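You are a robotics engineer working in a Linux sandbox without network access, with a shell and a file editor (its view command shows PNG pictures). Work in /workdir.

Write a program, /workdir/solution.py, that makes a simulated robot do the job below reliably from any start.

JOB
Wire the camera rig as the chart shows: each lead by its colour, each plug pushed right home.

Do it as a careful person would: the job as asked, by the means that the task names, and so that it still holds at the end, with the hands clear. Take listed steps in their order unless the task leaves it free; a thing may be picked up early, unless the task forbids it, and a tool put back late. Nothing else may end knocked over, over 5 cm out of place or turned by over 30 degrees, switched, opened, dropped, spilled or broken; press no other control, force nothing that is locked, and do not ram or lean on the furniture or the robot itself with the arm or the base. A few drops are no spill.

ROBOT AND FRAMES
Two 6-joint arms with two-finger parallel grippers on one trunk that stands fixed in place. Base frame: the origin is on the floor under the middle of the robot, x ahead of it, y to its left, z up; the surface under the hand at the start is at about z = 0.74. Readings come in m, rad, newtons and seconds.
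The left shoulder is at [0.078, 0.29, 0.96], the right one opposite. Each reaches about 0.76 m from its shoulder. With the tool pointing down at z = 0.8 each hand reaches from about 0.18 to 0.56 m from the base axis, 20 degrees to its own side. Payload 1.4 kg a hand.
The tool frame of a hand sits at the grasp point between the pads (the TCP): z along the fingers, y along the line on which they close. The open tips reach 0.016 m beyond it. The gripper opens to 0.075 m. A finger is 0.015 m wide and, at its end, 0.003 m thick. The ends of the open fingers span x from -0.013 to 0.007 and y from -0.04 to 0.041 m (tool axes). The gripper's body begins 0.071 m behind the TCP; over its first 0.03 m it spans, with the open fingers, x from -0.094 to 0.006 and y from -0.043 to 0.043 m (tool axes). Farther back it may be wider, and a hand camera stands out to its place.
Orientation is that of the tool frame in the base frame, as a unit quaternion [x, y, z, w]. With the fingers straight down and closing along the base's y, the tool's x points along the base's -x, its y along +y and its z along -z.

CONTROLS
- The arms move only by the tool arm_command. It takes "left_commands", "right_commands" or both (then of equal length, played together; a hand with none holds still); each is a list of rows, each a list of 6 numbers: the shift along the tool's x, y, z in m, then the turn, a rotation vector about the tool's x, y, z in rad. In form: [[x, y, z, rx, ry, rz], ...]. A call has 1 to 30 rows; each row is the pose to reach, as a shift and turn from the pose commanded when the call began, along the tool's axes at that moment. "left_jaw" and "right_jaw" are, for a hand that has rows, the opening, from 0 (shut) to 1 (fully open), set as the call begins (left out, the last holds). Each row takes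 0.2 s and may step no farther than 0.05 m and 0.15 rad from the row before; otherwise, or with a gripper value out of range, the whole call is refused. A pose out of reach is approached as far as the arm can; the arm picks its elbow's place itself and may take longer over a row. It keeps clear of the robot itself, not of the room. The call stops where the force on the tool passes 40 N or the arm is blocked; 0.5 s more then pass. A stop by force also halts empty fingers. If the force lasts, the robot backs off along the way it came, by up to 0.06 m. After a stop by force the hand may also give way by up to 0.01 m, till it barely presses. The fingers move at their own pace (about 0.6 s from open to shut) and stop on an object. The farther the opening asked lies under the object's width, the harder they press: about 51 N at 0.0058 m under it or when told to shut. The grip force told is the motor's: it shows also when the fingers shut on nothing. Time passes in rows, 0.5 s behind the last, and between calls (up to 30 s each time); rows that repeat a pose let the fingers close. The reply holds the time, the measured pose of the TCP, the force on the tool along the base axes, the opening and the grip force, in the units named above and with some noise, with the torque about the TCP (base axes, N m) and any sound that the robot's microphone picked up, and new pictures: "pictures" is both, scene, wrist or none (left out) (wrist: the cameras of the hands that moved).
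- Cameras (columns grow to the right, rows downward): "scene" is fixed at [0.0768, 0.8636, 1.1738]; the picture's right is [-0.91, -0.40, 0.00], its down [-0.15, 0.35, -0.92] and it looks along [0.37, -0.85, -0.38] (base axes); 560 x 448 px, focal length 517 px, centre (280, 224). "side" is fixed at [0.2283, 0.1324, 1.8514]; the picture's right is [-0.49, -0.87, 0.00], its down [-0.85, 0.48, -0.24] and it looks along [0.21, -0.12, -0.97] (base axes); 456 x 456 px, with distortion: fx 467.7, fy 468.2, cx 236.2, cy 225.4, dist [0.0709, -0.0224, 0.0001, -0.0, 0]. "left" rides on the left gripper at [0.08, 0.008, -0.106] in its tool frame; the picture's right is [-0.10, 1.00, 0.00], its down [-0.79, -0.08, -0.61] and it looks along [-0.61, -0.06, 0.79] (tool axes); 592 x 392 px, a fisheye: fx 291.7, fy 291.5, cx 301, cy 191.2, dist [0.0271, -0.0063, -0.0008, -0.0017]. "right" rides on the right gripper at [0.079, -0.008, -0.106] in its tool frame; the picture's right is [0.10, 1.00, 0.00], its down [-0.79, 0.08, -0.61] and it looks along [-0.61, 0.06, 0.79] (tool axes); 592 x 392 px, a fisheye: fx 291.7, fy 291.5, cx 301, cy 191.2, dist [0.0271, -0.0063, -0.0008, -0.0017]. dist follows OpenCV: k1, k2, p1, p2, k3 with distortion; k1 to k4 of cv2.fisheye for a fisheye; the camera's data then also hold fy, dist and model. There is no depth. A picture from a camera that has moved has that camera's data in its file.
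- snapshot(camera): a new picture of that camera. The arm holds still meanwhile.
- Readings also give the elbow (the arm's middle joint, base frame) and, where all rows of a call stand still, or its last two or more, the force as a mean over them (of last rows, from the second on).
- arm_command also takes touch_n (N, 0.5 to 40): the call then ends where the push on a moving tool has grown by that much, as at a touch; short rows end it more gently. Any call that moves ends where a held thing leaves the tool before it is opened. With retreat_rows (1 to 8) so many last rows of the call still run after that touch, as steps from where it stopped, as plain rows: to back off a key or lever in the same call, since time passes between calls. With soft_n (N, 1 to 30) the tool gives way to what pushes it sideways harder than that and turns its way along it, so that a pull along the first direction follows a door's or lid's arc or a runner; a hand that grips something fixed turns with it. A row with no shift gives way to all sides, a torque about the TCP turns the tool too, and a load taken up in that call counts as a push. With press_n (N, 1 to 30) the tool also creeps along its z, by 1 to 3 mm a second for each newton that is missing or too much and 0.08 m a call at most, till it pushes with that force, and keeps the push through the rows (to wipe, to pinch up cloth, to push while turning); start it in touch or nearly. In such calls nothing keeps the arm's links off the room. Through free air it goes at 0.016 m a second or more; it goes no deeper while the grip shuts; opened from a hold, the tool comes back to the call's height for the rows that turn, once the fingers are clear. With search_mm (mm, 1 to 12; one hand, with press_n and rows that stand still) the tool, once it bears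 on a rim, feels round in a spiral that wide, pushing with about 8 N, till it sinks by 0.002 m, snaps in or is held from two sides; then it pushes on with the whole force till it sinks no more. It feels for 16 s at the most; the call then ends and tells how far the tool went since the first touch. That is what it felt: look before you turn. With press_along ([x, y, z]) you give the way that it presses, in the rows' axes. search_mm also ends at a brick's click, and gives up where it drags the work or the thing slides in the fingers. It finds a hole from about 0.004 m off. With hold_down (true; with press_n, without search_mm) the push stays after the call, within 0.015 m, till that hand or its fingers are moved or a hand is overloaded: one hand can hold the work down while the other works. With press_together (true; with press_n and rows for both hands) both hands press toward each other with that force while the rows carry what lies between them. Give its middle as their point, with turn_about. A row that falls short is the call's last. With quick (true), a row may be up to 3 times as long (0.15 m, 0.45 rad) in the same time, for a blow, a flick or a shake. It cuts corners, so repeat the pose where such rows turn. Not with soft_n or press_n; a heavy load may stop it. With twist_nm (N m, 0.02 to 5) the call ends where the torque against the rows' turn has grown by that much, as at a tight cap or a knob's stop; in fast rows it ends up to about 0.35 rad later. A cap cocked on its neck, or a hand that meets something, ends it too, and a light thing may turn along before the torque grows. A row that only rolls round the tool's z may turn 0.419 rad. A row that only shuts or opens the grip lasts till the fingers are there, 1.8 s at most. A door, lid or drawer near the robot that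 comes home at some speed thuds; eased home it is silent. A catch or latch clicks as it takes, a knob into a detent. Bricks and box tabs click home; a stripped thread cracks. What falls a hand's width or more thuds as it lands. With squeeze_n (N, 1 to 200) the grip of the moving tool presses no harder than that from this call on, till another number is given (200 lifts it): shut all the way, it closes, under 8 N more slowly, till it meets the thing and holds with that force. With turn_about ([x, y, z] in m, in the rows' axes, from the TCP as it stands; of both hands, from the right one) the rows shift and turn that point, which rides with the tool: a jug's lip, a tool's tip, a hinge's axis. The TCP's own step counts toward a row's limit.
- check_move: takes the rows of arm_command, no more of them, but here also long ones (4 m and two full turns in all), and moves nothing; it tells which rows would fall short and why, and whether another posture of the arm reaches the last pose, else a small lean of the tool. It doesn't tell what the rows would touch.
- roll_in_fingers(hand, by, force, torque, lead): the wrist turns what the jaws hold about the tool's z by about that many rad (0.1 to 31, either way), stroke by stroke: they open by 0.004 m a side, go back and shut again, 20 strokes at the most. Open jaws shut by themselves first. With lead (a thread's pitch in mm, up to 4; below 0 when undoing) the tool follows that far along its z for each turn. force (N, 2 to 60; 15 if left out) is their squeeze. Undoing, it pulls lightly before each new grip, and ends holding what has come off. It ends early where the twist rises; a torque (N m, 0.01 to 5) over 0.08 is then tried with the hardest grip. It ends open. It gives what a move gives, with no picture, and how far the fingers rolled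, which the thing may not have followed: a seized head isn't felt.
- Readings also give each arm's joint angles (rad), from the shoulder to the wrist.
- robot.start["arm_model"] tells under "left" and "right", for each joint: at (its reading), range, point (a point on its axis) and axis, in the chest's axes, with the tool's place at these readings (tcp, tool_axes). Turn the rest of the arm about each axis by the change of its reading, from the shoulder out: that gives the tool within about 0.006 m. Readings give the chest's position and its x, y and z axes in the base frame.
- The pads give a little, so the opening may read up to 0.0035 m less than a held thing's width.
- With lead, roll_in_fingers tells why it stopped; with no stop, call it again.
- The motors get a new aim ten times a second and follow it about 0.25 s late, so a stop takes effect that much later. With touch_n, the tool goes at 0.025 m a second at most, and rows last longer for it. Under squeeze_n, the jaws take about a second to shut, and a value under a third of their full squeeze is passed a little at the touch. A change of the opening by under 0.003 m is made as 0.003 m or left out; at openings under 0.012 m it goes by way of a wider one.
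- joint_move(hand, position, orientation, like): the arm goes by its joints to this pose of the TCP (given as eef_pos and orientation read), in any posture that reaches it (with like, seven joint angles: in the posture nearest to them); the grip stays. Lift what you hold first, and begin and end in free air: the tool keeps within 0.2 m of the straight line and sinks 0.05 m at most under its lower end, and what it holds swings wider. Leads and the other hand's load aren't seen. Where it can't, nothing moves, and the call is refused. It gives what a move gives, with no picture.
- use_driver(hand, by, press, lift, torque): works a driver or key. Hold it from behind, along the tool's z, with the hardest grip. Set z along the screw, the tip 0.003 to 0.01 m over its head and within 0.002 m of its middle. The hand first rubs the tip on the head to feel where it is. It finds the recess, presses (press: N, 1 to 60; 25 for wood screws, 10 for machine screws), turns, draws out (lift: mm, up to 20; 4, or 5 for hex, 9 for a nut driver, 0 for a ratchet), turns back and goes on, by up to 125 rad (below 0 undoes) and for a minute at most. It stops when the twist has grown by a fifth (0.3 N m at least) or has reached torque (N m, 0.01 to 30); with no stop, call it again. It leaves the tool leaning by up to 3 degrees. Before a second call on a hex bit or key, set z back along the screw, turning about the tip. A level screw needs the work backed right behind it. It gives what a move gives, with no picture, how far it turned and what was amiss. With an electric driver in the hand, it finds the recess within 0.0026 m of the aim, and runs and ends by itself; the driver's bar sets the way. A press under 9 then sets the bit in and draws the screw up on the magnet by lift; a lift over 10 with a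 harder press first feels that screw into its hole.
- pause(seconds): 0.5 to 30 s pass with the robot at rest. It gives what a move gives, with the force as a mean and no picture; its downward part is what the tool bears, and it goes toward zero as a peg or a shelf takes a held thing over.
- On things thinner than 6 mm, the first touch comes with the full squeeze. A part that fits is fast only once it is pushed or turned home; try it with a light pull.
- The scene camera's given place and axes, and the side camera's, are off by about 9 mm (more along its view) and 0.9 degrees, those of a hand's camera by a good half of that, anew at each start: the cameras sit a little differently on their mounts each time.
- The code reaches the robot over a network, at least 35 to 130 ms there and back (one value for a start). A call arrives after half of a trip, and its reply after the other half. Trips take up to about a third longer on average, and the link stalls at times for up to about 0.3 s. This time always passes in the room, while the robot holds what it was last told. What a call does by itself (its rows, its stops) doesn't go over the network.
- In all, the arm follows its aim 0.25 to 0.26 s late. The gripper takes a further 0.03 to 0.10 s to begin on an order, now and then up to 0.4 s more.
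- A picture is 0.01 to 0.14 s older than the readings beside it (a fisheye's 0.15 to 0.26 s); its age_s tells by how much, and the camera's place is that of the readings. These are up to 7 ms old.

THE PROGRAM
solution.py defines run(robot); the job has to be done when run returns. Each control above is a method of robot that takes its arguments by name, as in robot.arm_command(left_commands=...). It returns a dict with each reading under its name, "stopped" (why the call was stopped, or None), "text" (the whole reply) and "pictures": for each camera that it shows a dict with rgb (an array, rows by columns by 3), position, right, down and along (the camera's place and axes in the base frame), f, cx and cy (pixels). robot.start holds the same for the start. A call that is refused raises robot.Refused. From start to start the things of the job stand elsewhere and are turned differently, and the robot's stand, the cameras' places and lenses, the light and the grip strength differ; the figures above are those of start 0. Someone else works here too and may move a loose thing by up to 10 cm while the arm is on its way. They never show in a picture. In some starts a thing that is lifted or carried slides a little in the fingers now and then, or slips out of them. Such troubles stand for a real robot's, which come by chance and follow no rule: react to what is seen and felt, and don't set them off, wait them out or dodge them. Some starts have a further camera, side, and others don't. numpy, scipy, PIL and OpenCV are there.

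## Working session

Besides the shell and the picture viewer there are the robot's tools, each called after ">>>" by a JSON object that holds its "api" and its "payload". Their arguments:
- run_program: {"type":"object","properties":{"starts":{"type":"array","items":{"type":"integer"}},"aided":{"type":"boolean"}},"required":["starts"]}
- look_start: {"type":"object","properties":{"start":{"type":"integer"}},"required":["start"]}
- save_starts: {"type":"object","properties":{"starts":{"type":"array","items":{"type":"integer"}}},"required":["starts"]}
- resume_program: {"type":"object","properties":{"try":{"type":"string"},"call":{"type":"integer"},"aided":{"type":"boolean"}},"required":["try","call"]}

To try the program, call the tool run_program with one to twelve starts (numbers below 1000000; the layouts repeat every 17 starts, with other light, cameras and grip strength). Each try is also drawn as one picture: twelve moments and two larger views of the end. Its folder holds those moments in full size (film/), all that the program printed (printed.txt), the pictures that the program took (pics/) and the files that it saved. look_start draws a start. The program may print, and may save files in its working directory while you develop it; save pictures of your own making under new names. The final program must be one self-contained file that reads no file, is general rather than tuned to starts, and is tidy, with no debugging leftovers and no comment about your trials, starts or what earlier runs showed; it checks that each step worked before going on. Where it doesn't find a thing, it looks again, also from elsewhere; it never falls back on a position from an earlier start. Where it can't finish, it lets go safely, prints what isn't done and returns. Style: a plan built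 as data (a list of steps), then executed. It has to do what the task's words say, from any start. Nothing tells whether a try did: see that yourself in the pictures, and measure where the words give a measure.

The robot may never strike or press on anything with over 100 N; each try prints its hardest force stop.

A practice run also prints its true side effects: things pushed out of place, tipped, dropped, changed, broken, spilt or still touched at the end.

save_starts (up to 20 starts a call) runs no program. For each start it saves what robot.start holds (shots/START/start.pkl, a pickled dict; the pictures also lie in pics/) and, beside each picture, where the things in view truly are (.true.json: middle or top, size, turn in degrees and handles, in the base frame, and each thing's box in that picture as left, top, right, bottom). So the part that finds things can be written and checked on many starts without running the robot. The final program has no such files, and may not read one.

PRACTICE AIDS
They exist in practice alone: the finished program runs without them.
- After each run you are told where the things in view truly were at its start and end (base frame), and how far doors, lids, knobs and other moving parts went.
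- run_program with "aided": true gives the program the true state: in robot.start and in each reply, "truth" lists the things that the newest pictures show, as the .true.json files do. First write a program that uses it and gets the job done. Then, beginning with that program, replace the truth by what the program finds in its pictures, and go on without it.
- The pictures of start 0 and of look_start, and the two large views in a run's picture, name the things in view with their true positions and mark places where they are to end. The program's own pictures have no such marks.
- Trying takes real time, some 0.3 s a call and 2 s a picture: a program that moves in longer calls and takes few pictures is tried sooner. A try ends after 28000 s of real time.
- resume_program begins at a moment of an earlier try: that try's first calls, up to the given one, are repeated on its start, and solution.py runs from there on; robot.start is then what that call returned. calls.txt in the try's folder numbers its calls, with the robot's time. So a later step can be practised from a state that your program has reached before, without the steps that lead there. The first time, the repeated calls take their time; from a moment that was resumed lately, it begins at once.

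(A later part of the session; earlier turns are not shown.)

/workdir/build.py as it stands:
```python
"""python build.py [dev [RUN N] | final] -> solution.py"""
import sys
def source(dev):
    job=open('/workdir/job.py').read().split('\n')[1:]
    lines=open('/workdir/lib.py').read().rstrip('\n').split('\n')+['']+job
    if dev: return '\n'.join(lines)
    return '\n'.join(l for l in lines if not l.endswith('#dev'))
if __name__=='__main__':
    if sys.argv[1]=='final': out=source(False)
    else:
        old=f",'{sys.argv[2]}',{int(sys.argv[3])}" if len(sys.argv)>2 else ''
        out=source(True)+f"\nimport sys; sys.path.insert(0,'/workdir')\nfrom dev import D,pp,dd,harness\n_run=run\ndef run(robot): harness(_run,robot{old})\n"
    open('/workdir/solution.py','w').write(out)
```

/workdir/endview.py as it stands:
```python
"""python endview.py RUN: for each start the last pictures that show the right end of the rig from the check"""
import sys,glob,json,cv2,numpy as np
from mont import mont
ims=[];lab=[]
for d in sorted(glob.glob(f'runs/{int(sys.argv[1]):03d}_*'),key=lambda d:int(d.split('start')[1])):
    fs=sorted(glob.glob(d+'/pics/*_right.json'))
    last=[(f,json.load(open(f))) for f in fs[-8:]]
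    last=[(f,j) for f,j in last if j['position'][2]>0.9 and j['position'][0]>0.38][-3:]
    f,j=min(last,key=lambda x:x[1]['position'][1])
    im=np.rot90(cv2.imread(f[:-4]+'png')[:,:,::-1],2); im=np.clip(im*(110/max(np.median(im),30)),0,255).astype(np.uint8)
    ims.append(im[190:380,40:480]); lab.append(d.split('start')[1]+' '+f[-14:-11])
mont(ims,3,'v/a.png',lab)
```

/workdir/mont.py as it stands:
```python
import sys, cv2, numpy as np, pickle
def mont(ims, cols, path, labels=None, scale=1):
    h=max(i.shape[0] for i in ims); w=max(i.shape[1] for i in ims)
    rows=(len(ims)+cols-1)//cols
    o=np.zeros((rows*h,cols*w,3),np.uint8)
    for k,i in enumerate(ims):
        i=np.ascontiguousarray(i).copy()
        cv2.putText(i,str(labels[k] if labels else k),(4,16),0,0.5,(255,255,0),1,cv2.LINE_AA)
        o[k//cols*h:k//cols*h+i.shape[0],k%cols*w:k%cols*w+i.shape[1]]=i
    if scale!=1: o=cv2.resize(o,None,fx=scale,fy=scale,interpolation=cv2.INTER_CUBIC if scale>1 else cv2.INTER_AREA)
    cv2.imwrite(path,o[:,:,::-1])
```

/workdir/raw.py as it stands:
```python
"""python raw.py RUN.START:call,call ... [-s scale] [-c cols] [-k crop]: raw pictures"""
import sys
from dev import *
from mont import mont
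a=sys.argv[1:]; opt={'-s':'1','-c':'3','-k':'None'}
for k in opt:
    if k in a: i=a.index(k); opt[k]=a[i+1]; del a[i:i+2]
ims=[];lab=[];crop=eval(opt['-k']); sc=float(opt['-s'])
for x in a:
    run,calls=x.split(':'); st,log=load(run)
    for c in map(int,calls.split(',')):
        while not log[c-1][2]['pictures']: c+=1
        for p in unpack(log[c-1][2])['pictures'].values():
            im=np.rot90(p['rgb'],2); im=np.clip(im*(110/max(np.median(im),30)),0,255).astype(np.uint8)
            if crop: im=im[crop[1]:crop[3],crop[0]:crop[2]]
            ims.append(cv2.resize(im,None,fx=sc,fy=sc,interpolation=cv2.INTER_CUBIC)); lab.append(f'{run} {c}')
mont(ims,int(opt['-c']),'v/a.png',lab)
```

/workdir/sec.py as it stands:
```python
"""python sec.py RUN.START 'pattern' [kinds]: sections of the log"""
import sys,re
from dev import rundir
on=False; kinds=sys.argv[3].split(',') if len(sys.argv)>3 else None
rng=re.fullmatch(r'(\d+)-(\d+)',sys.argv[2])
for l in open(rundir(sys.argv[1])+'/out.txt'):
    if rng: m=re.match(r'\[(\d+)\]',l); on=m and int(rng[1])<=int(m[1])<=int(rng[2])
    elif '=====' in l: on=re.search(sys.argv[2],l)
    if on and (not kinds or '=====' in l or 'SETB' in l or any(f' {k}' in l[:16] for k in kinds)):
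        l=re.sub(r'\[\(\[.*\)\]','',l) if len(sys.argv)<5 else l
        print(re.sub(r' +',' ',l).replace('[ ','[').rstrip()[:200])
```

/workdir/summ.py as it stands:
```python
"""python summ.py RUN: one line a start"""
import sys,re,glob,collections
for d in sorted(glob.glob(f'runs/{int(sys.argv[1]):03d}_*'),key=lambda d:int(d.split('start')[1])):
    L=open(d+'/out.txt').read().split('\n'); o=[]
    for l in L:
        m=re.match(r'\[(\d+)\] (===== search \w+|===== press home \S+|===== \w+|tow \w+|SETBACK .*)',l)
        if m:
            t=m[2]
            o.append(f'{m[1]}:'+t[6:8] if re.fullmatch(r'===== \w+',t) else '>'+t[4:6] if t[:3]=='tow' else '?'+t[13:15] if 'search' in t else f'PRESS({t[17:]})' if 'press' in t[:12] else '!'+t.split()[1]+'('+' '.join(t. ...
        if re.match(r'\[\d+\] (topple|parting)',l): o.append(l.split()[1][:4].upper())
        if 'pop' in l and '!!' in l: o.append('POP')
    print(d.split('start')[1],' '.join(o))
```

```bash
cd /workdir && python summ.py 43 && python endview.py 43 && python build.py final && (python -m pyflakes solution.py 2>&1 | head); awk 'length>120{print FILENAME":"FNR": "length}' solution.py | tr '\n' ' '; wc -l solution.py
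```

```text
306 20:or 37:or 54:bl 68:bl 82:pu >ye 95:pu >ye 106:pu 121:pu 136:ye 153:ye 171:gr 185:gr 202:re 216:re 230:wh 248:wh
308 20:or 37:or 51:bl >pu 62:bl 76:bl >bl 87:bl 101:pu >ye 112:pu 136:pu 152:ye 171:ye 186:gr >re 197:gr 211:gr 225:re 239:re 253:wh 269:wh
309 20:or >or 31:or 45:or 59:bl >bl 70:bl !pick(the hand) 77:bl >bl 88:bl 104:bl 118:pu >ye 130:pu 146:pu PART 164:ye 178:ye 195:gr 212:gr 227:re 241:re 256:wh 271:wh
310 20:or 37:or 52:bl >pu 63:bl 77:bl 91:pu >ye 104:pu >ye 115:pu 129:pu >pu 140:pu >pu 152:pu >pu !look_back(met something) 167:pu >ye 180:pu 197:ye >ye 208:ye >gr 219:ye 239:ye 254:gr >re 265:gr 282:gr 296:re 310:re 324:wh 339:wh
311 20:or 34:or 48:bl 66:bl 80:pu >ye 93:pu >ye 104:pu >ye 118:pu 133:pu 150:ye >gr 162:ye >gr 173:ye >gr 184:ye 204:ye 219:gr 233:re 247:gr 261:re 275:wh 290:wh
313 20:or 34:or 48:bl 62:bl 76:pu 90:pu 106:ye 122:ye 139:gr >re 150:gr 164:gr 179:re 193:re 210:wh 225:wh
314 20:or 34:or 49:bl 66:bl 80:pu >ye 91:pu 105:pu 121:ye 141:ye 155:gr >re 167:gr 181:gr 195:re 209:re 223:wh >wh 235:wh 250:wh >wh 261:wh
315 19:or 37:or 51:bl 65:bl 79:pu 95:pu 109:ye 128:ye 143:gr 162:gr 180:re 194:re >wh 206:re >re 217:re 231:wh 246:wh
318 20:or >bl 31:or 45:or 59:bl 73:bl >pu PART 84:bl 98:pu >ye 111:pu >ye 122:pu 136:pu 152:ye >gr 163:ye >gr 174:ye 191:ye 205:gr 222:gr 236:re 250:re >re 261:re 275:wh 290:wh ?wh 316:wh >wh 327:wh
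319 20:or 34:or 48:bl 62:bl 76:pu 93:pu 108:ye 125:ye 139:gr 153:gr 167:re 181:re 195:wh 196:wh 215:wh
320 20:or 34:or 48:bl 67:bl 81:pu 105:pu 121:ye >ye 134:ye 150:ye 164:gr 181:gr 198:re 212:re 226:wh >wh 237:wh 252:wh
321 20:or 34:or 50:bl 70:bl 84:pu >ye 97:pu >ye 108:pu 122:pu >pu 134:pu 150:ye 167:ye 182:gr >re 193:gr 207:gr 221:re 235:re 249:wh 264:wh
python3.13: No module named pyflakes
solution.py:446: 121 solution.py:584: 132 solution.py:880: 121 solution.py:899: 123 solution.py:1106: 123 solution.py:1245: 121 solution.py:1252: 133 solution.py:1257: 128 solution.py:1282: 127 solution.py:1286: 126 solution.py:1287: 126 solution.py:1288: 127 solution.py:1315: 121 solution.py:1344: 123 solution.py:1349: 125 solution.py:1369: 121 solution.py:1391: 121 solution.py:1398: 122 solution.py:1449: 122 solution.py:1501: 122 solution.py:1502: 133 solution.py:1519: 121 solution.py:1520: 121 solution.py:1561: 122 solution.py:1587: 122 solution.py:1600: 121 solution.py:1614: 130 solution.py:1654: 127 solution.py:1665: 121 solution.py:1671: 125 solution.py:1715: 122 solution.py:1790: 123 1900 solution.py
```

View /workdir/v/a.png

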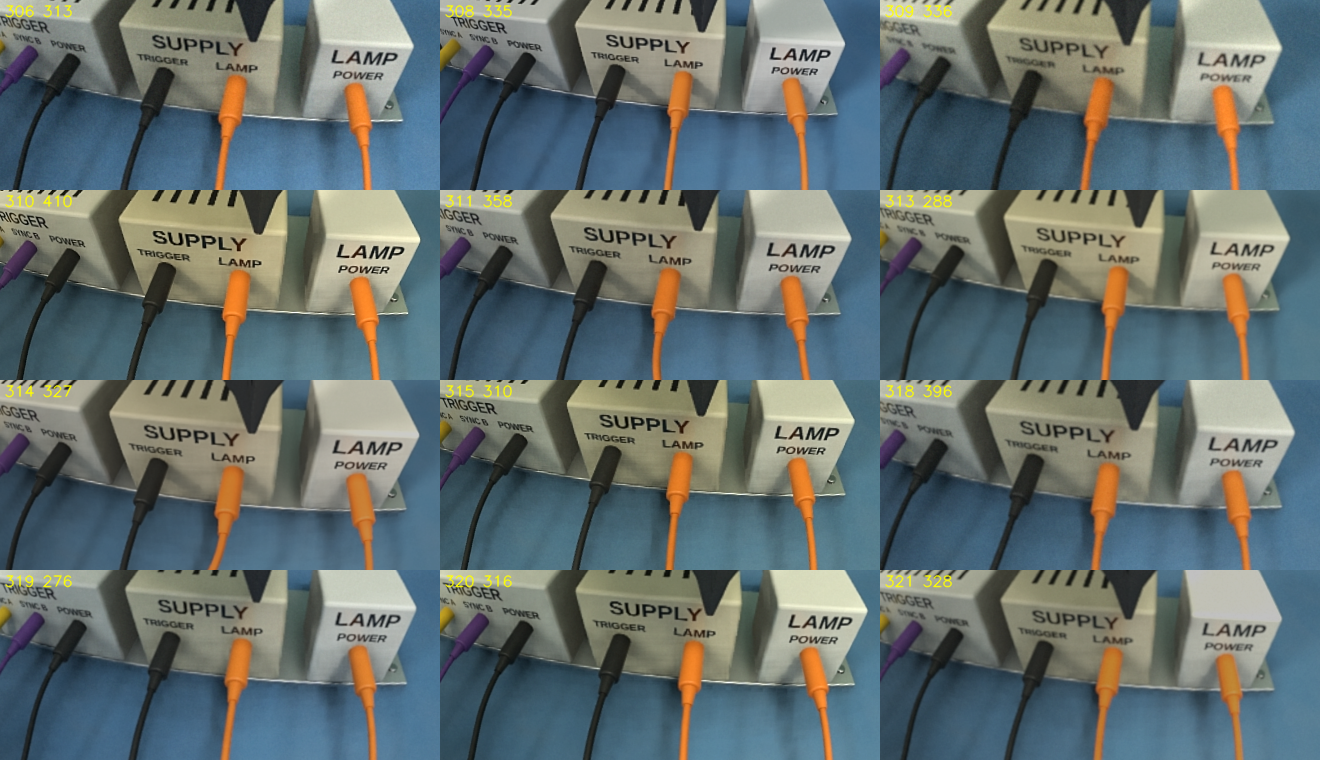

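```bash
cd /workdir && python sec.py 43.310 150-168 | cut -c1-220; echo; python sec.py 43.318 288-330 tow,put,note,way,width,seat | cut -c1-170; echo; python sec.py 43.319 193-200 | cut -c1-200;  python sec.py 43.314 220-265 tow,put,note,way,width,seat | cut -c1-170
```

```text
[150] note 23 [0.5 -0.8 -0.6 0.0 0.0 -0.0] pu(-179,-135,-99 s0.97 c0.00 v0.00 t22) ye(-58,72,35 s1.30 c0.04 v0.00 t19) ye(-56,37,42 s1.36 c0.04 v0.00 t22) gr(-33,100,-13 s1.32 c0.00 v0.00 t9)
[151] note 26 [-0.1 0.7 0.7 0.0 -0.2 -0.1] pu(-177,-139,-96 s1.17 c0.00 v0.00 t22) ye(-58,72,36 s1.29 c0.00 v0.00 t7) ye(-56,37,43 s1.31 c0.01 v0.00 t22) gr(-33,101,-13 s1.33 c0.00 v0.00 t22) gr(-20,1
[152] note 28 [-1.0 1.2 -0.1 -0.3 -0.1 0.0] pu(-179,-138,-98 s1.05 c0.00 v0.00 t22) ye(-57,73,35 s1.28 c0.04 v0.00 t22) ye(-56,38,43 s1.36 c0.02 v0.00 t22) gr(-33,101,-14 s1.33 c0.00 v0.00 t22) gr(-20
[152] ===== purple TRIGGER/SYNC B [-178.5 -138.5 -35.3 -0.0 -0.0 -97.5] try 3
[153] note 11 [0.5 -0.4 0.3 0.2 0.0 -0.1] pu(-178,-135,-97 s0.98 c0.00 v0.00 t22) ye(-56,37,42 s1.38 c0.01 v0.00 t22)
[153] tow purple right [-177.9 -134.7 -35.4 -0.0 -0.0 -96.9] [-24.0 0.0 0.0 0.0 0.0 0.0] 24 True lean 0 0.0
[154] pick 11 [-0.3 -0.4 -0.2 -0.1 0.1 0.0] plug [-176.4 -136.7 -40.4 0.2 0.2 -96.6] 0.88 off [-2.1 0.9 25.1 -0.9 0.3 -0.5] [0.0 -0.2 0.2]
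[155] pick 9 [-0.1 0.6 0.1 0.0 -0.0 0.2] plug [-176.7 -137.0 -40.2 0.1 0.1 -96.5] 0.89 off [-0.7 1.7 1.0 -0.2 0.0 -0.1] [-1.4 -0.7 7.5]
[155] pick 9 [-0.1 0.6 0.1 0.0 -0.0 0.2] plug [-176.8 -138.1 -39.2 -0.2 -0.1 -96.5] 0.84 off [-0.7 2.8 0.1 0.2 -0.0 0.0] [-1.4 -0.7 7.5]
[156] width 0.0113 54.3
[156] put down [-56.0 -82.7 -35.3 0.0 0.0 -45.3]
[156] way [-176.8 -138.1 -35.2] top -15
[161] !! arm_command ['right hand out of reach, approached as far as the arm can: row 5 (row 5: joint 4, 6 at its']
[163] SETBACK look_back the arm met something
[166] note 20 [-0.1 0.8 -0.1 0.0 -0.1 -0.1] ye(-57,72,36 s1.28 c0.00 v0.00 t22) ye(-56,37,43 s1.35 c0.01 v0.00 t22) gr(-33,100,-13 s1.32 c0.00 v0.00 t22) gr(-20,149,-13 s1.37 c0.00 v0.00 t22) re(-74,2
[167] note 31 [0.0 -0.2 -1.3 -0.3 0.1 -0.1] pu(-46,-94,-50 s1.29 c0.00 v0.00 t22) ye(-57,73,35 s1.27 c0.02 v0.00 t22) gr(-33,101,-14 s1.33 c0.00 v0.00 t22) gr(-20,149,-14 s1.35 c0.00 v0.00 t22) re(-73
[167] ===== purple TRIGGER/SYNC B [-46.0 -94.5 -35.3 0.0 0.0 -50.4] try 4

[288] seat RECORDER/LAN 14 [-0.1 -0.1 0.3 0.1 -1.1 0.1] 0.87 1.0 [-0.1 -0.4]
[288] note 14 [0.3 0.3 0.2 -0.0 -0.1 -0.0] wh(-63,449,32 s1.32 c0.00 v0.00 t0)
[289] note 6 [0.2 -0.2 0.6 -0.1 -0.2 0.0]
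[290] note 9 [-0.4 -0.3 -0.2 -0.3 0.1 0.1] wh(-64,451,32 s1.18 c0.00 v0.00 t22)
[290] ===== white NETWORK/LAN [-63.8 451.2 -34.8 0.0 0.0 31.7] try 1
[291] note 6 [0.2 -0.5 -0.7 -0.1 0.1 -0.1] wh(-63,450,31 s1.40 c0.00 v0.00 t7)
[294] width 0.0162 53.2
[294] way [-61.0 449.9 -32.2] top -6
[308] seat NETWORK/LAN 10 [-5.9 0.5 0.1 -0.0 -1.0 -1.2] 0.29 1.0 [-1.7 -5.9]
[309] seat NETWORK/LAN 10 [-9.4 0.1 -0.0 0.1 -0.6 -0.8] 0.29 1.0 [-3.6 -9.4]
[310] seat NETWORK/LAN 12 [3.5 0.3 0.1 -0.1 0.8 -1.0] 0.19 1.0 [3.5 -4.1]
[311] seat NETWORK/LAN 10 [3.7 0.1 0.1 -0.1 -0.3 -0.5] 0.27 0.38 [3.7 -9.4]
[311] ===== search white
[312] note 8 [0.7 0.1 0.6 0.1 -0.3 -0.1]
[313] note 6 [0.0 -0.0 0.1 -0.0 -0.0 0.0]
[314] note 14 [0.8 0.9 -0.3 0.3 -0.2 -0.2] whE(-15,391,11 s0.74 c0.00 v0.00 t22)
[315] note 8 [0.1 -0.6 0.2 -0.2 -0.0 0.1]
[316] note 7 [-0.2 -0.3 0.2 -0.2 0.1 0.0] wh(-12,389,7 s1.12 c0.02 v0.00 t22)
[316] ===== white NETWORK/LAN [-12.3 389.2 -34.8 0.0 0.0 7.1] try 2
[317] note 13 [-0.3 -0.3 -0.9 -0.1 0.2 -0.1] wh(-12,389,8 s1.24 c0.00 v0.00 t11)
[317] tow white left [-12.4 389.3 -34.8 0.0 0.0 8.0] [-24.0 0.0 0.0 0.0 0.0 0.0] 35 False lean 0 0.0
[320] width 0.0162 53.1
[320] put down [-56.0 417.3 -34.8 0.0 0.0 23.4]
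[320] way [-67.7 389.7 -31.0] top -15
[325] note 6 [-0.2 0.8 0.1 0.0 0.0 0.1] wh(-57,419,29 s1.29 c0.00 v0.00 t7)
[326] note 7 [0.4 0.4 0.4 0.2 -0.2 -0.0]
[327] note 10 [0.0 -0.4 -0.2 -0.2 -0.0 0.1] whE(-55,423,30 s0.75 c0.07 v0.00 t22)
[327] ===== white NETWORK/LAN [-54.7 422.8 -33.3 0.0 0.0 30.5] try 3
[328] note 4 [0.0 0.0 0.0 0.0 0.0 0.0] wh(-56,420,29 s1.38 c0.00 v0.00 t6)

[193] seat RECORDER/CAM A 18 [0.8 -0.3 -0.5 -1.4 0.6 -0.4] 0.94 1.0 [1.2 0.8]
[193] note 18 [0.0 0.4 0.5 -0.0 -0.0 0.1] wh(-28,378,-9 s0.97 c0.10 v0.00 t5) wh(-23,428,-7 s1.16 c0.00 v0.00 t7)
[194] note 5 [0.0 0.0 0.0 0.0 0.0 0.0] wh(-27,428,-9 s1.24 c0.00 v0.00 t22)
[195] note 7 [0.1 -0.5 1.2 -0.3 -0.3 0.1] whE(-22,375,-11 s0.88 c0.44 v0.00 t22) whE(-34,378,-11 s0.83 c0.15 v0.00 t22)
[195] ===== white RECORDER/LAN [-21.6 374.6 -33.3 0.0 0.0 -10.9] try 1
[196] note 5 [0.0 0.0 0.0 0.0 0.0 0.0] wh(-22,429,-9 s1.27 c0.00 v0.00 t7) wh(-24,378,-9 s1.12 c0.25 v0.00 t9)
[196] ===== white RECORDER/LAN [-23.6 378.0 -34.8 0.0 0.0 -8.6] try 1
[197] note 5 [0.0 0.0 0.0 0.0 0.0 0.0] wh(-22,430,-8 s1.27 c0.00 v0.00 t7) wh(-23,379,-8 s1.09 c0.25 v0.00 t9)
[198] pick 9 [0.1 -1.8 -1.9 -0.4 0.2 -0.1] plug [-31.3 378.1 -34.4 -0.0 -0.4 -9.4] 0.75 off [7.9 -2.0 21.6 0.1 0.4 1.0] [-0.4 -0.0 0.7]
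[199] pick 0 [0.0 0.0 0.0 0.0 0.0 0.0] plug [-34.5 378.8 -33.0 -0.2 -0.3 -9.8] 0.82 off [1.7 -1.1 -1.9 0.4 0.1 0.7] [-1.0 -0.1 4.6]
[199] pick 0 [0.0 0.0 0.0 0.0 0.0 0.0] plug [-32.0 378.1 -34.1 -0.3 -0.9 -9.4] 0.8 off [-0.7 -0.3 -0.4 0.6 0.8 0.3] [-1.0 -0.1 4.6]
[200] width 0.016 60.1
[200] held 0 [-0.1 -0.2 0.1 -0.2 -0.5 -0.9] 0.89 0.89 nominal [0.7 -0.2 0.9 -0.2 -0.4 -0.9]
[200] way [-32.1 377.8 -30.1] top -6
[221] seat RECORDER/CAM A 18 [1.2 -0.0 -0.7 0.2 -1.9 0.4] 1.0 1.0 [1.2 0.9]
[221] note 18 [0.0 -0.1 0.2 0.0 -0.1 -0.1] wh(-22,398,-9 s1.17 c0.00 v0.00 t7) wh(-13,448,-8 s1.32 c0.00 v0.00 t6)
[222] note 8 [0.3 -0.2 0.7 -0.2 -0.3 0.2]
[223] note 9 [-0.5 -0.5 -0.1 -0.3 0.0 0.2] wh(-14,392,-14 s1.09 c0.21 v0.00 t22)
[223] ===== white RECORDER/LAN [-14.3 392.4 -34.8 0.0 0.0 -13.8] try 1
[224] note 6 [0.9 -1.6 -1.0 -0.1 0.0 -0.3] wh(-17,396,-10 s1.17 c0.05 v0.00 t9) wh(-14,447,-10 s1.34 c0.00 v0.00 t7)
[224] tow white left [-16.6 396.5 -34.8 0.0 0.0 -9.9] [-29.0 0.0 0.0 0.0 0.0 0.0] 24 False lean 0 0.02
[228] width 0.016 59.9
[228] put down [-56.0 376.5 -34.8 0.0 0.0 -21.2]
[228] way [-67.9 396.7 -31.5] top -15
[233] note 0 [0.0 0.0 0.0 0.0 0.0 0.0] wh(-14,446,-10 s1.33 c0.00 v0.00 t9) wh(-53,376,-21 s1.17 c0.03 v0.00 t7)
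[234] note 4 [0.0 0.0 0.0 0.0 0.0 0.0]
[235] note 10 [-0.7 0.7 0.3 -0.2 -0.1 0.2] wh(-51,374,-24 s1.08 c0.22 v0.00 t22)
[235] ===== white RECORDER/LAN [-51.4 373.5 -34.8 0.0 0.0 -23.6] try 2
[236] note 0 [0.0 0.0 0.0 0.0 0.0 0.0] wh(-15,447,-10 s1.34 c0.00 v0.00 t7) wh(-53,377,-20 s1.21 c0.25 v0.00 t5)
[239] width 0.016 60.2
[239] way [-56.3 379.9 -31.3] top -6
[248] seat RECORDER/LAN 12 [0.0 -0.3 0.3 0.3 0.6 -0.5] 0.86 1.0 [0.0 -0.2]
[248] note 12 [0.0 -0.2 0.1 -0.0 -0.0 -0.1] wh(-14,451,17 s1.30 c0.00 v0.00 t7)
[249] note 6 [0.4 -0.2 0.7 -0.1 -0.3 0.1]
[250] note 9 [-0.3 -0.7 -0.7 -0.3 0.0 0.4]
[250] ===== white NETWORK/LAN [-14.2 450.5 -34.7 0.0 0.0 17.5] try 1
[251] note 5 [0.0 0.0 0.0 0.0 0.0 0.0] wh(-14,452,17 s1.28 c0.00 v0.00 t9)
[251] tow white left [-13.6 451.9 -34.8 0.0 0.0 17.1] [-24.0 0.0 0.0 0.0 0.0 0.0] 35 False lean 0 0.0
[254] width 0.016 60.2
[254] put down [-56.0 411.9 -34.8 0.0 0.0 6.5]
[254] way [-32.2 450.3 -30.8] top -15
[259] note 10 [0.1 0.5 0.5 0.0 -0.1 -0.2] wh(-52,427,32 s1.38 c0.00 v0.00 t11)
[260] note 6 [0.4 0.4 0.3 0.0 -0.3 0.1]
[261] note 8 [-0.4 0.3 0.0 -0.2 0.0 0.1] wh(-52,427,33 s1.27 c0.00 v0.00 t22)
[261] ===== white NETWORK/LAN [-52.4 427.3 -34.8 0.0 0.0 32.7] try 2
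[262] note 0 [0.0 0.0 0.0 0.0 0.0 0.0] wh(-51,428,33 s1.39 c0.00 v0.00 t7)
[265] width 0.016 59.6
[265] way [-50.1 427.8 -29.9] top -6
```

```bash
cd /workdir && awk 'length>120{print FNR": "$0}' solution.py
```

```text
446:         return np.where(sample(self.free, uv, cv2.INTER_NEAREST), sample(self.paint, uv, cv2.INTER_NEAREST), np.int8(-1))
584:     bends = sorted(itertools.product(np.arange(-15, 16, 3) * DEG, range(-12, 13)), key=lambda bend: np.hypot(30 * bend[0], bend[1]))
880:             options[self.side + "_commands"] = [(self.commanded.inv() @ pose).minus(Pose()).tolist() for pose, _ in part]
899:                     hand=self.side, position=self.commanded.p.tolist(), like=list(self.reply[self.side + "_joint angles"]),
1106:         """The plug's pose, shifted so that a spot of its trail lies on the cord as seen in view; and how plain that is."""
1245:         """Points along the plug in a socket and its cord, as far as that is in the air: as seen, or else as foreseen."""
1252:         """The shift from a grip at which the fingers come down with no hanging cord between them, best on the side of y = toward."""
1257:         return min(shifts, key=lambda shift: np.linalg.norm(shift) - 0.3 * shift[1] * np.sign(toward - spot.p[1]), default=None)
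1282:         for colour, shape in ((colour, shape) for colour in WIRING if self.missing(colour) for shape in self.postures[colour]):
1286:                 plug = Plug(colour, shape, flat_pose(pose.p, pose.yaw), score + 0.5 * agreeing - 0.08 * shape.on_edge, ground)
1287:                 plain = ground.shows(shape, pose) and score > 0.55 and agreeing > 0.4 and (len(plug.trail) > 1 or score > 0.7)
1288:                 if plug.on_table and abs(pose.p[1]) < 0.58 and pose.p[0] > -0.3 and (plain or lenient and len(plug.trail) > 3):
1315:         """Whether a plug sits deep and straight in its socket, by the poses at which it was seen in one look or more."""
1344:         """The other loose plugs that would lie under this one's lead if it were put into socket, or that hamper it now."""
1349:         return [other for other in others if any(intrusion(other.spine(), cord) > 0 for cord in self.cords_by(socket, other))
1369:         return (len(self.in_way(plug, socket)) + 6 * crossed + left * (2.5 if across else 0.5) + 0.3 * self.tries[socket]
1391:         taken = np.where(ground.seen, ~np.isin(ground.paint, (BARE, COLOURS.index(plug.colour))), 0.2).astype(np.float32)
1398:         """A clear place for the held plug, at least so far from where it lay and away from filled and planned sockets."""
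1449:         hand.sample_table(shots[-1][0], lattice(np.arange(0.27, 0.46, 0.004), hand.sign * np.arange(0, 0.4, 0.004), 0.74))
1501:         for y in sorted((middle - 0.045, middle + 0.045), key=lambda y: abs(y - self.hand.tool.p[1]) if self.hand else y):
1502:             sides = [side for side in self.sides_near(y) if self.hands[side].reaches(tool_pose((LOOKOUTS[0][0], y, LOOKOUTS[0][1])))]
1519:         for ahead, side, tilt, share in itertools.product((0, 0.04), (side, *self.hands), (12, 25, 0, -12), (1, 0.5, 0)):
1520:             goal = tool_pose((min(x + ahead, -0.065), y, CLEAR_Z), share * np.clip(plug.pose.yaw, -0.9, 0.9), tilt * DEG)
1561:             return self.tow(seen, empty[0], least, {socket}) if np.linalg.norm(seen.middle - other.middle) < 0.008 else []
1587:             seen, agreeing = shape.seek(view, plug.mix, pose, spread) if grip.on_body else plug.seek_cord(view, grip.spot)
1600:             view = self.look(*(self.route(goal.shifted(*aside)) + [goal] if parting else self.route(goal)), jaw=grip.jaw)
1614:             if miss[2] < (0.003 if exact else 0.006) and abs(miss[1]) < room and -0.005 < miss[0] < 0.003 and abs(turn) < 6 * DEG:
1654:         """Waypoints that draw the held plug from under whatever lies over it, and take it over goal no higher than need be."""
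1665:         draws = [(min(-by * pose.R[0, 0], back), -by * pose.R[1, 0], 0.004) for by in (0.03 * snared, 0.015 * snared, 0)]
1671:         return [step @ plug.held.inv() for step in [pose] + [step.shifted(z=z - step.p[2]) for step, z in zip(way, heights)]]
1715:         """Only the rear of a white plug shows against the pale devices: enough to notice a slip, but not to follow it."""
1790:         """Opens the fingers without strain and lifts them clear; on the way they topple a plug that stands on its edge."""
```

```bash
cd /workdir && python sec.py 43.318 294-309 | cut -c1-220; python sec.py 43.318 330-345 | cut -c1-220; python raw.py 43.318:296,297,298,300,302,304,305,308,309 -c 3 -s 0.8
```

```text
[294] width 0.0162 53.2
[294] held 6 [-0.2 0.2 0.2 0.3 -0.6 0.7] 0.77 0.77 nominal [1.7 0.2 0.3 -0.0 -0.8 0.7]
[294] way [-61.0 449.9 -32.2] top -6
[295] grip 7 [0.3 0.9 0.4 0.2 -0.1 -0.1] change [0.1 -0.1 0.2 0.2 -0.6 0.2] 0.82 0.0162
[296] grip 8 [0.0 0.0 -0.3 0.0 0.0 -0.0] rear 0.2 0.94 0.0162
[296] land [0.0 -0.3] lag [0.1 -1.5] lead [-0.1 1.0] nose [-8.8 0.1 -2.2] [-1.8 -0.1 0.1]
[297] grip 7 [-0.2 -0.1 -0.1 -0.0 0.1 0.0] rear 0.1 0.95 0.016
[297] land [0.0 -0.3] lag [0.2 0.1] lead [-0.2 1.0] nose [1.4 0.1 -0.5] [-2.3 0.2 -1.0]
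[297] at [0.2 0.1]
[298] push 7.5 10 [-0.8 -0.2 -0.6 -0.1 0.2 -0.0] nose [2.1 -0.2 0.1] [-0.3 -1.6 -0.1] [-5.9 -0.6 -1.8] [] []
[299] push 30 6 [0.3 0.1 0.1 0.0 -0.1 0.0] nose [9.0 0.6 3.4] [-0.2 -3.3 -0.2] [0.1 0.6 -2.4] [] []
[300] !! arm_command ['stopped in row 5 (left hand): the arm was blocked; the commanded pose is now the measured ']
[300] push 33 6 [0.2 0.0 -0.0 0.0 -0.0 0.0] nose [9.3 0.6 3.2] [-0.2 -2.7 -0.1] [-1.0 -1.4 -4.0] [] [] row 5
[301] !! arm_command ['stopped in row 5 (left hand): the arm was blocked; the commanded pose is now the measured ']
[301] push 36 6 [-0.2 -0.1 -0.2 0.0 0.1 -0.0] nose [9.1 0.6 3.0] [-0.1 -2.5 -0.1] [-2.0 -0.8 -3.5] [] [] row 5
[308] seat NETWORK/LAN 10 [-5.9 0.5 0.1 -0.0 -1.0 -1.2] 0.29 1.0 [-1.7 -5.9]
[309] seat NETWORK/LAN 10 [-9.4 0.1 -0.0 0.1 -0.6 -0.8] 0.29 1.0 [-3.6 -9.4]
[330] pick 0 [0.0 0.0 0.0 0.0 0.0 0.0] plug [-55.6 420.1 -35.4 -0.0 -0.8 29.3] 0.92 off [-1.5 0.0 -0.1 -0.3 0.8 -0.3] [-1.5 -0.1 5.0]
[330] pick 0 [0.0 0.0 0.0 0.0 0.0 0.0] plug [-54.8 420.6 -35.8 -0.0 -1.0 29.2] 0.93 off [-2.3 -0.4 0.4 -0.4 1.1 -0.3] [-1.5 -0.1 5.0]
[331] width 0.0162 53.2
[331] held 0 [0.1 -0.1 0.6 0.6 -1.2 -0.2] 0.56 0.67 nominal [1.8 -0.1 0.6 -0.0 -1.4 -0.2]
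[331] way [-54.4 419.9 -31.2] top -6
[332] grip 9 [-0.1 0.1 -0.3 0.1 0.1 -0.1] change [0.2 -0.2 0.5 -0.0 -1.1 -0.3] 0.9 0.0162
[333] grip 6 [-0.3 -0.1 -0.2 -0.1 0.1 -0.0] rear 0.1 0.85 0.016
[333] land [0.0 -0.3] lag [0.2 -0.5] lead [-0.1 0.4] nose [-8.4 -0.1 -1.3] [-1.6 -0.2 -0.0]
[334] grip 7 [-0.3 0.0 -0.3 -0.0 0.1 -0.0] rear 0.0 0.89 0.016
[334] land [0.0 -0.3] lag [0.2 0.8] lead [-0.3 -0.2] nose [1.1 0.2 0.0] [-2.3 0.2 -2.1]
[334] at [0.2 0.5]
[335] push 7.5 10 [-0.8 -0.2 -0.6 -0.1 0.3 -0.0] nose [2.5 0.0 0.3] [0.1 -1.9 -0.2] [-4.8 -0.6 -2.5] [] []
[336] !! arm_command ['heard: snap']
[336] push 30 6 [-0.1 -0.4 0.3 -0.0 0.0 -0.0] nose [10.8 0.4 2.4] [0.2 -3.6 -0.3] [1.0 -0.6 -5.7] [] ['snap']
[340] seat NETWORK/LAN 10 [0.5 -0.2 0.0 0.2 -3.4 -0.4] 0.84 1.0 [0.5 0.2]
[340] note 10 [-0.4 0.7 0.5 0.0 -0.0 0.2]
[341] seat NETWORK/LAN 14 [-0.1 0.0 0.2 -0.5 0.0 0.2] 0.99 1.0 [-0.1 -0.2]
[341] seat RECORDER/LAN 14 [0.7 -0.5 -0.5 -1.5 -1.8 -0.5] 0.75 1.0 [0.7 0.4]
[341] seat RECORDER/CAM A 14 [-0.2 0.2 0.3 0.1 0.1 0.0] 0.96 1.0 [-0.2 -0.3]
[342] seat RECORDER/CAM B 19 [0.5 0.2 -0.5 -0.2 0.2 0.8] 1.0 1.0 [0.5 0.4]
[342] seat CAMERA A/DATA 19 [0.6 0.1 -0.4 1.0 -1.3 0.0] 1.0 1.0 [0.6 0.5]
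[342] seat CAMERA A/SYNC 19 [1.3 -0.2 -0.6 -0.1 -0.7 0.0] 1.0 1.0 [1.3 1.2]
[342] seat CAMERA B/DATA 19 [0.2 -0.0 -0.2 -0.2 -1.8 -0.4] 1.0 1.0 [0.2 0.1]
[344] seat CAMERA B/SYNC 23 [0.9 0.0 -0.1 -0.0 -0.5 0.8] 0.96 1.0 [1.0 0.9]
[344] seat TRIGGER/SYNC A 23 [0.9 -0.0 -0.5 -0.1 0.0 -0.0] 1.0 1.0 [1.0 0.9]
[344] seat TRIGGER/SYNC B 23 [0.8 -0.1 -0.6 0.0 1.5 -0.6] 0.82 1.0 [0.8 0.6]
[344] seat TRIGGER/POWER 23 [0.8 -0.3 -0.7 -0.1 -1.7 -1.1] 0.98 1.0 [0.8 0.7]
[345] seat SUPPLY/TRIGGER 14 [1.3 0.5 -0.8 0.1 0.4 1.4] 0.98 1.0 [1.3 1.2]
[345] seat SUPPLY/LAMP 14 [0.4 -0.0 -0.3 0.0 -2.1 0.8] 0.99 1.0 [0.4 0.3]
[345] seat LAMP/POWER 14 [0.8 -0.2 -0.5 -0.2 0.0 -0.2] 0.97 1.0 [0.9 0.8]
```

View /workdir/v/a.png

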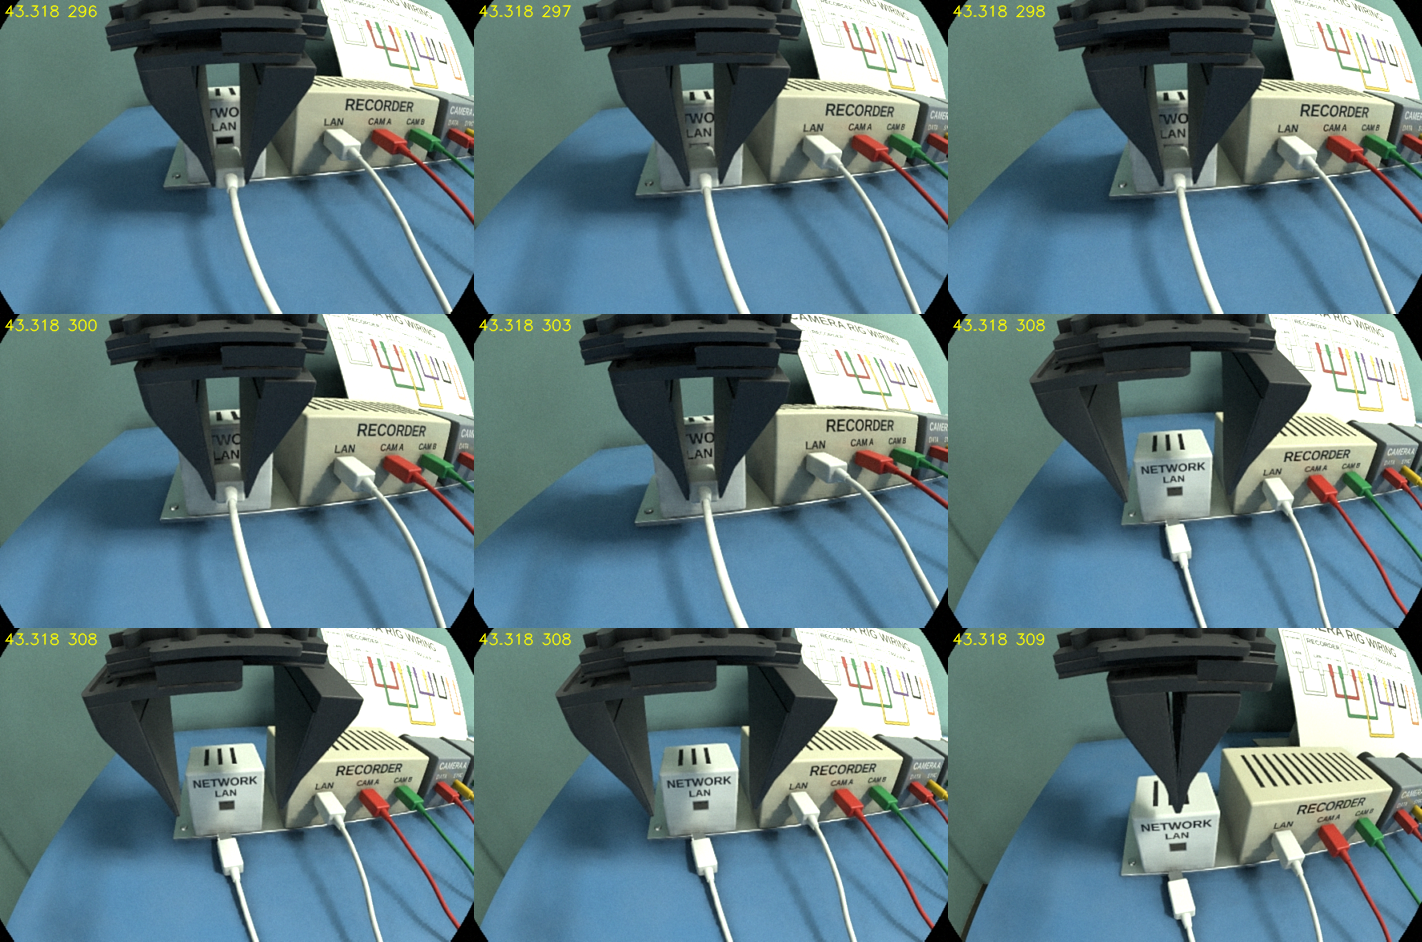

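```bash
cd /workdir && wc -l lib.py job.py solution.py && cat build.py && awk 'length>120 {print FILENAME": "FNR": "length}' lib.py job.py
```

```text
   964 lib.py
   963 job.py
  1900 solution.py
  3827 total
"""python build.py [dev [RUN N] | final] -> solution.py"""
import sys
def source(dev):
    job=open('/workdir/job.py').read().split('\n')[1:]
    lines=open('/workdir/lib.py').read().rstrip('\n').split('\n')+['']+job
    if dev: return '\n'.join(lines)
    return '\n'.join(l for l in lines if not l.endswith('#dev'))
if __name__=='__main__':
    if sys.argv[1]=='final': out=source(False)
    else:
        old=f",'{sys.argv[2]}',{int(sys.argv[3])}" if len(sys.argv)>2 else ''
        out=source(True)+f"\nimport sys; sys.path.insert(0,'/workdir')\nfrom dev import D,pp,dd,harness\n_run=run\ndef run(robot): harness(_run,robot{old})\n"
    open('/workdir/solution.py','w').write(out)
lib.py: 446: 121
lib.py: 584: 132
lib.py: 880: 121
lib.py: 899: 123
job.py: 142: 123
job.py: 283: 121
job.py: 290: 133
job.py: 295: 128
job.py: 320: 127
job.py: 324: 126
job.py: 325: 126
job.py: 326: 127
job.py: 334: 326
job.py: 350: 176
job.py: 355: 121
job.py: 384: 123
job.py: 389: 125
job.py: 409: 121
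job.py: 431: 121
job.py: 438: 122
job.py: 490: 122
job.py: 498: 138
job.py: 544: 122
job.py: 545: 133
job.py: 563: 121
job.py: 564: 121
job.py: 606: 122
job.py: 618: 169
job.py: 633: 122
job.py: 634: 176
job.py: 648: 121
job.py: 662: 130
job.py: 699: 177
job.py: 704: 127
job.py: 715: 121
job.py: 722: 125
job.py: 748: 138
job.py: 768: 122
job.py: 772: 174
job.py: 784: 149
job.py: 797: 281
job.py: 847: 123
```

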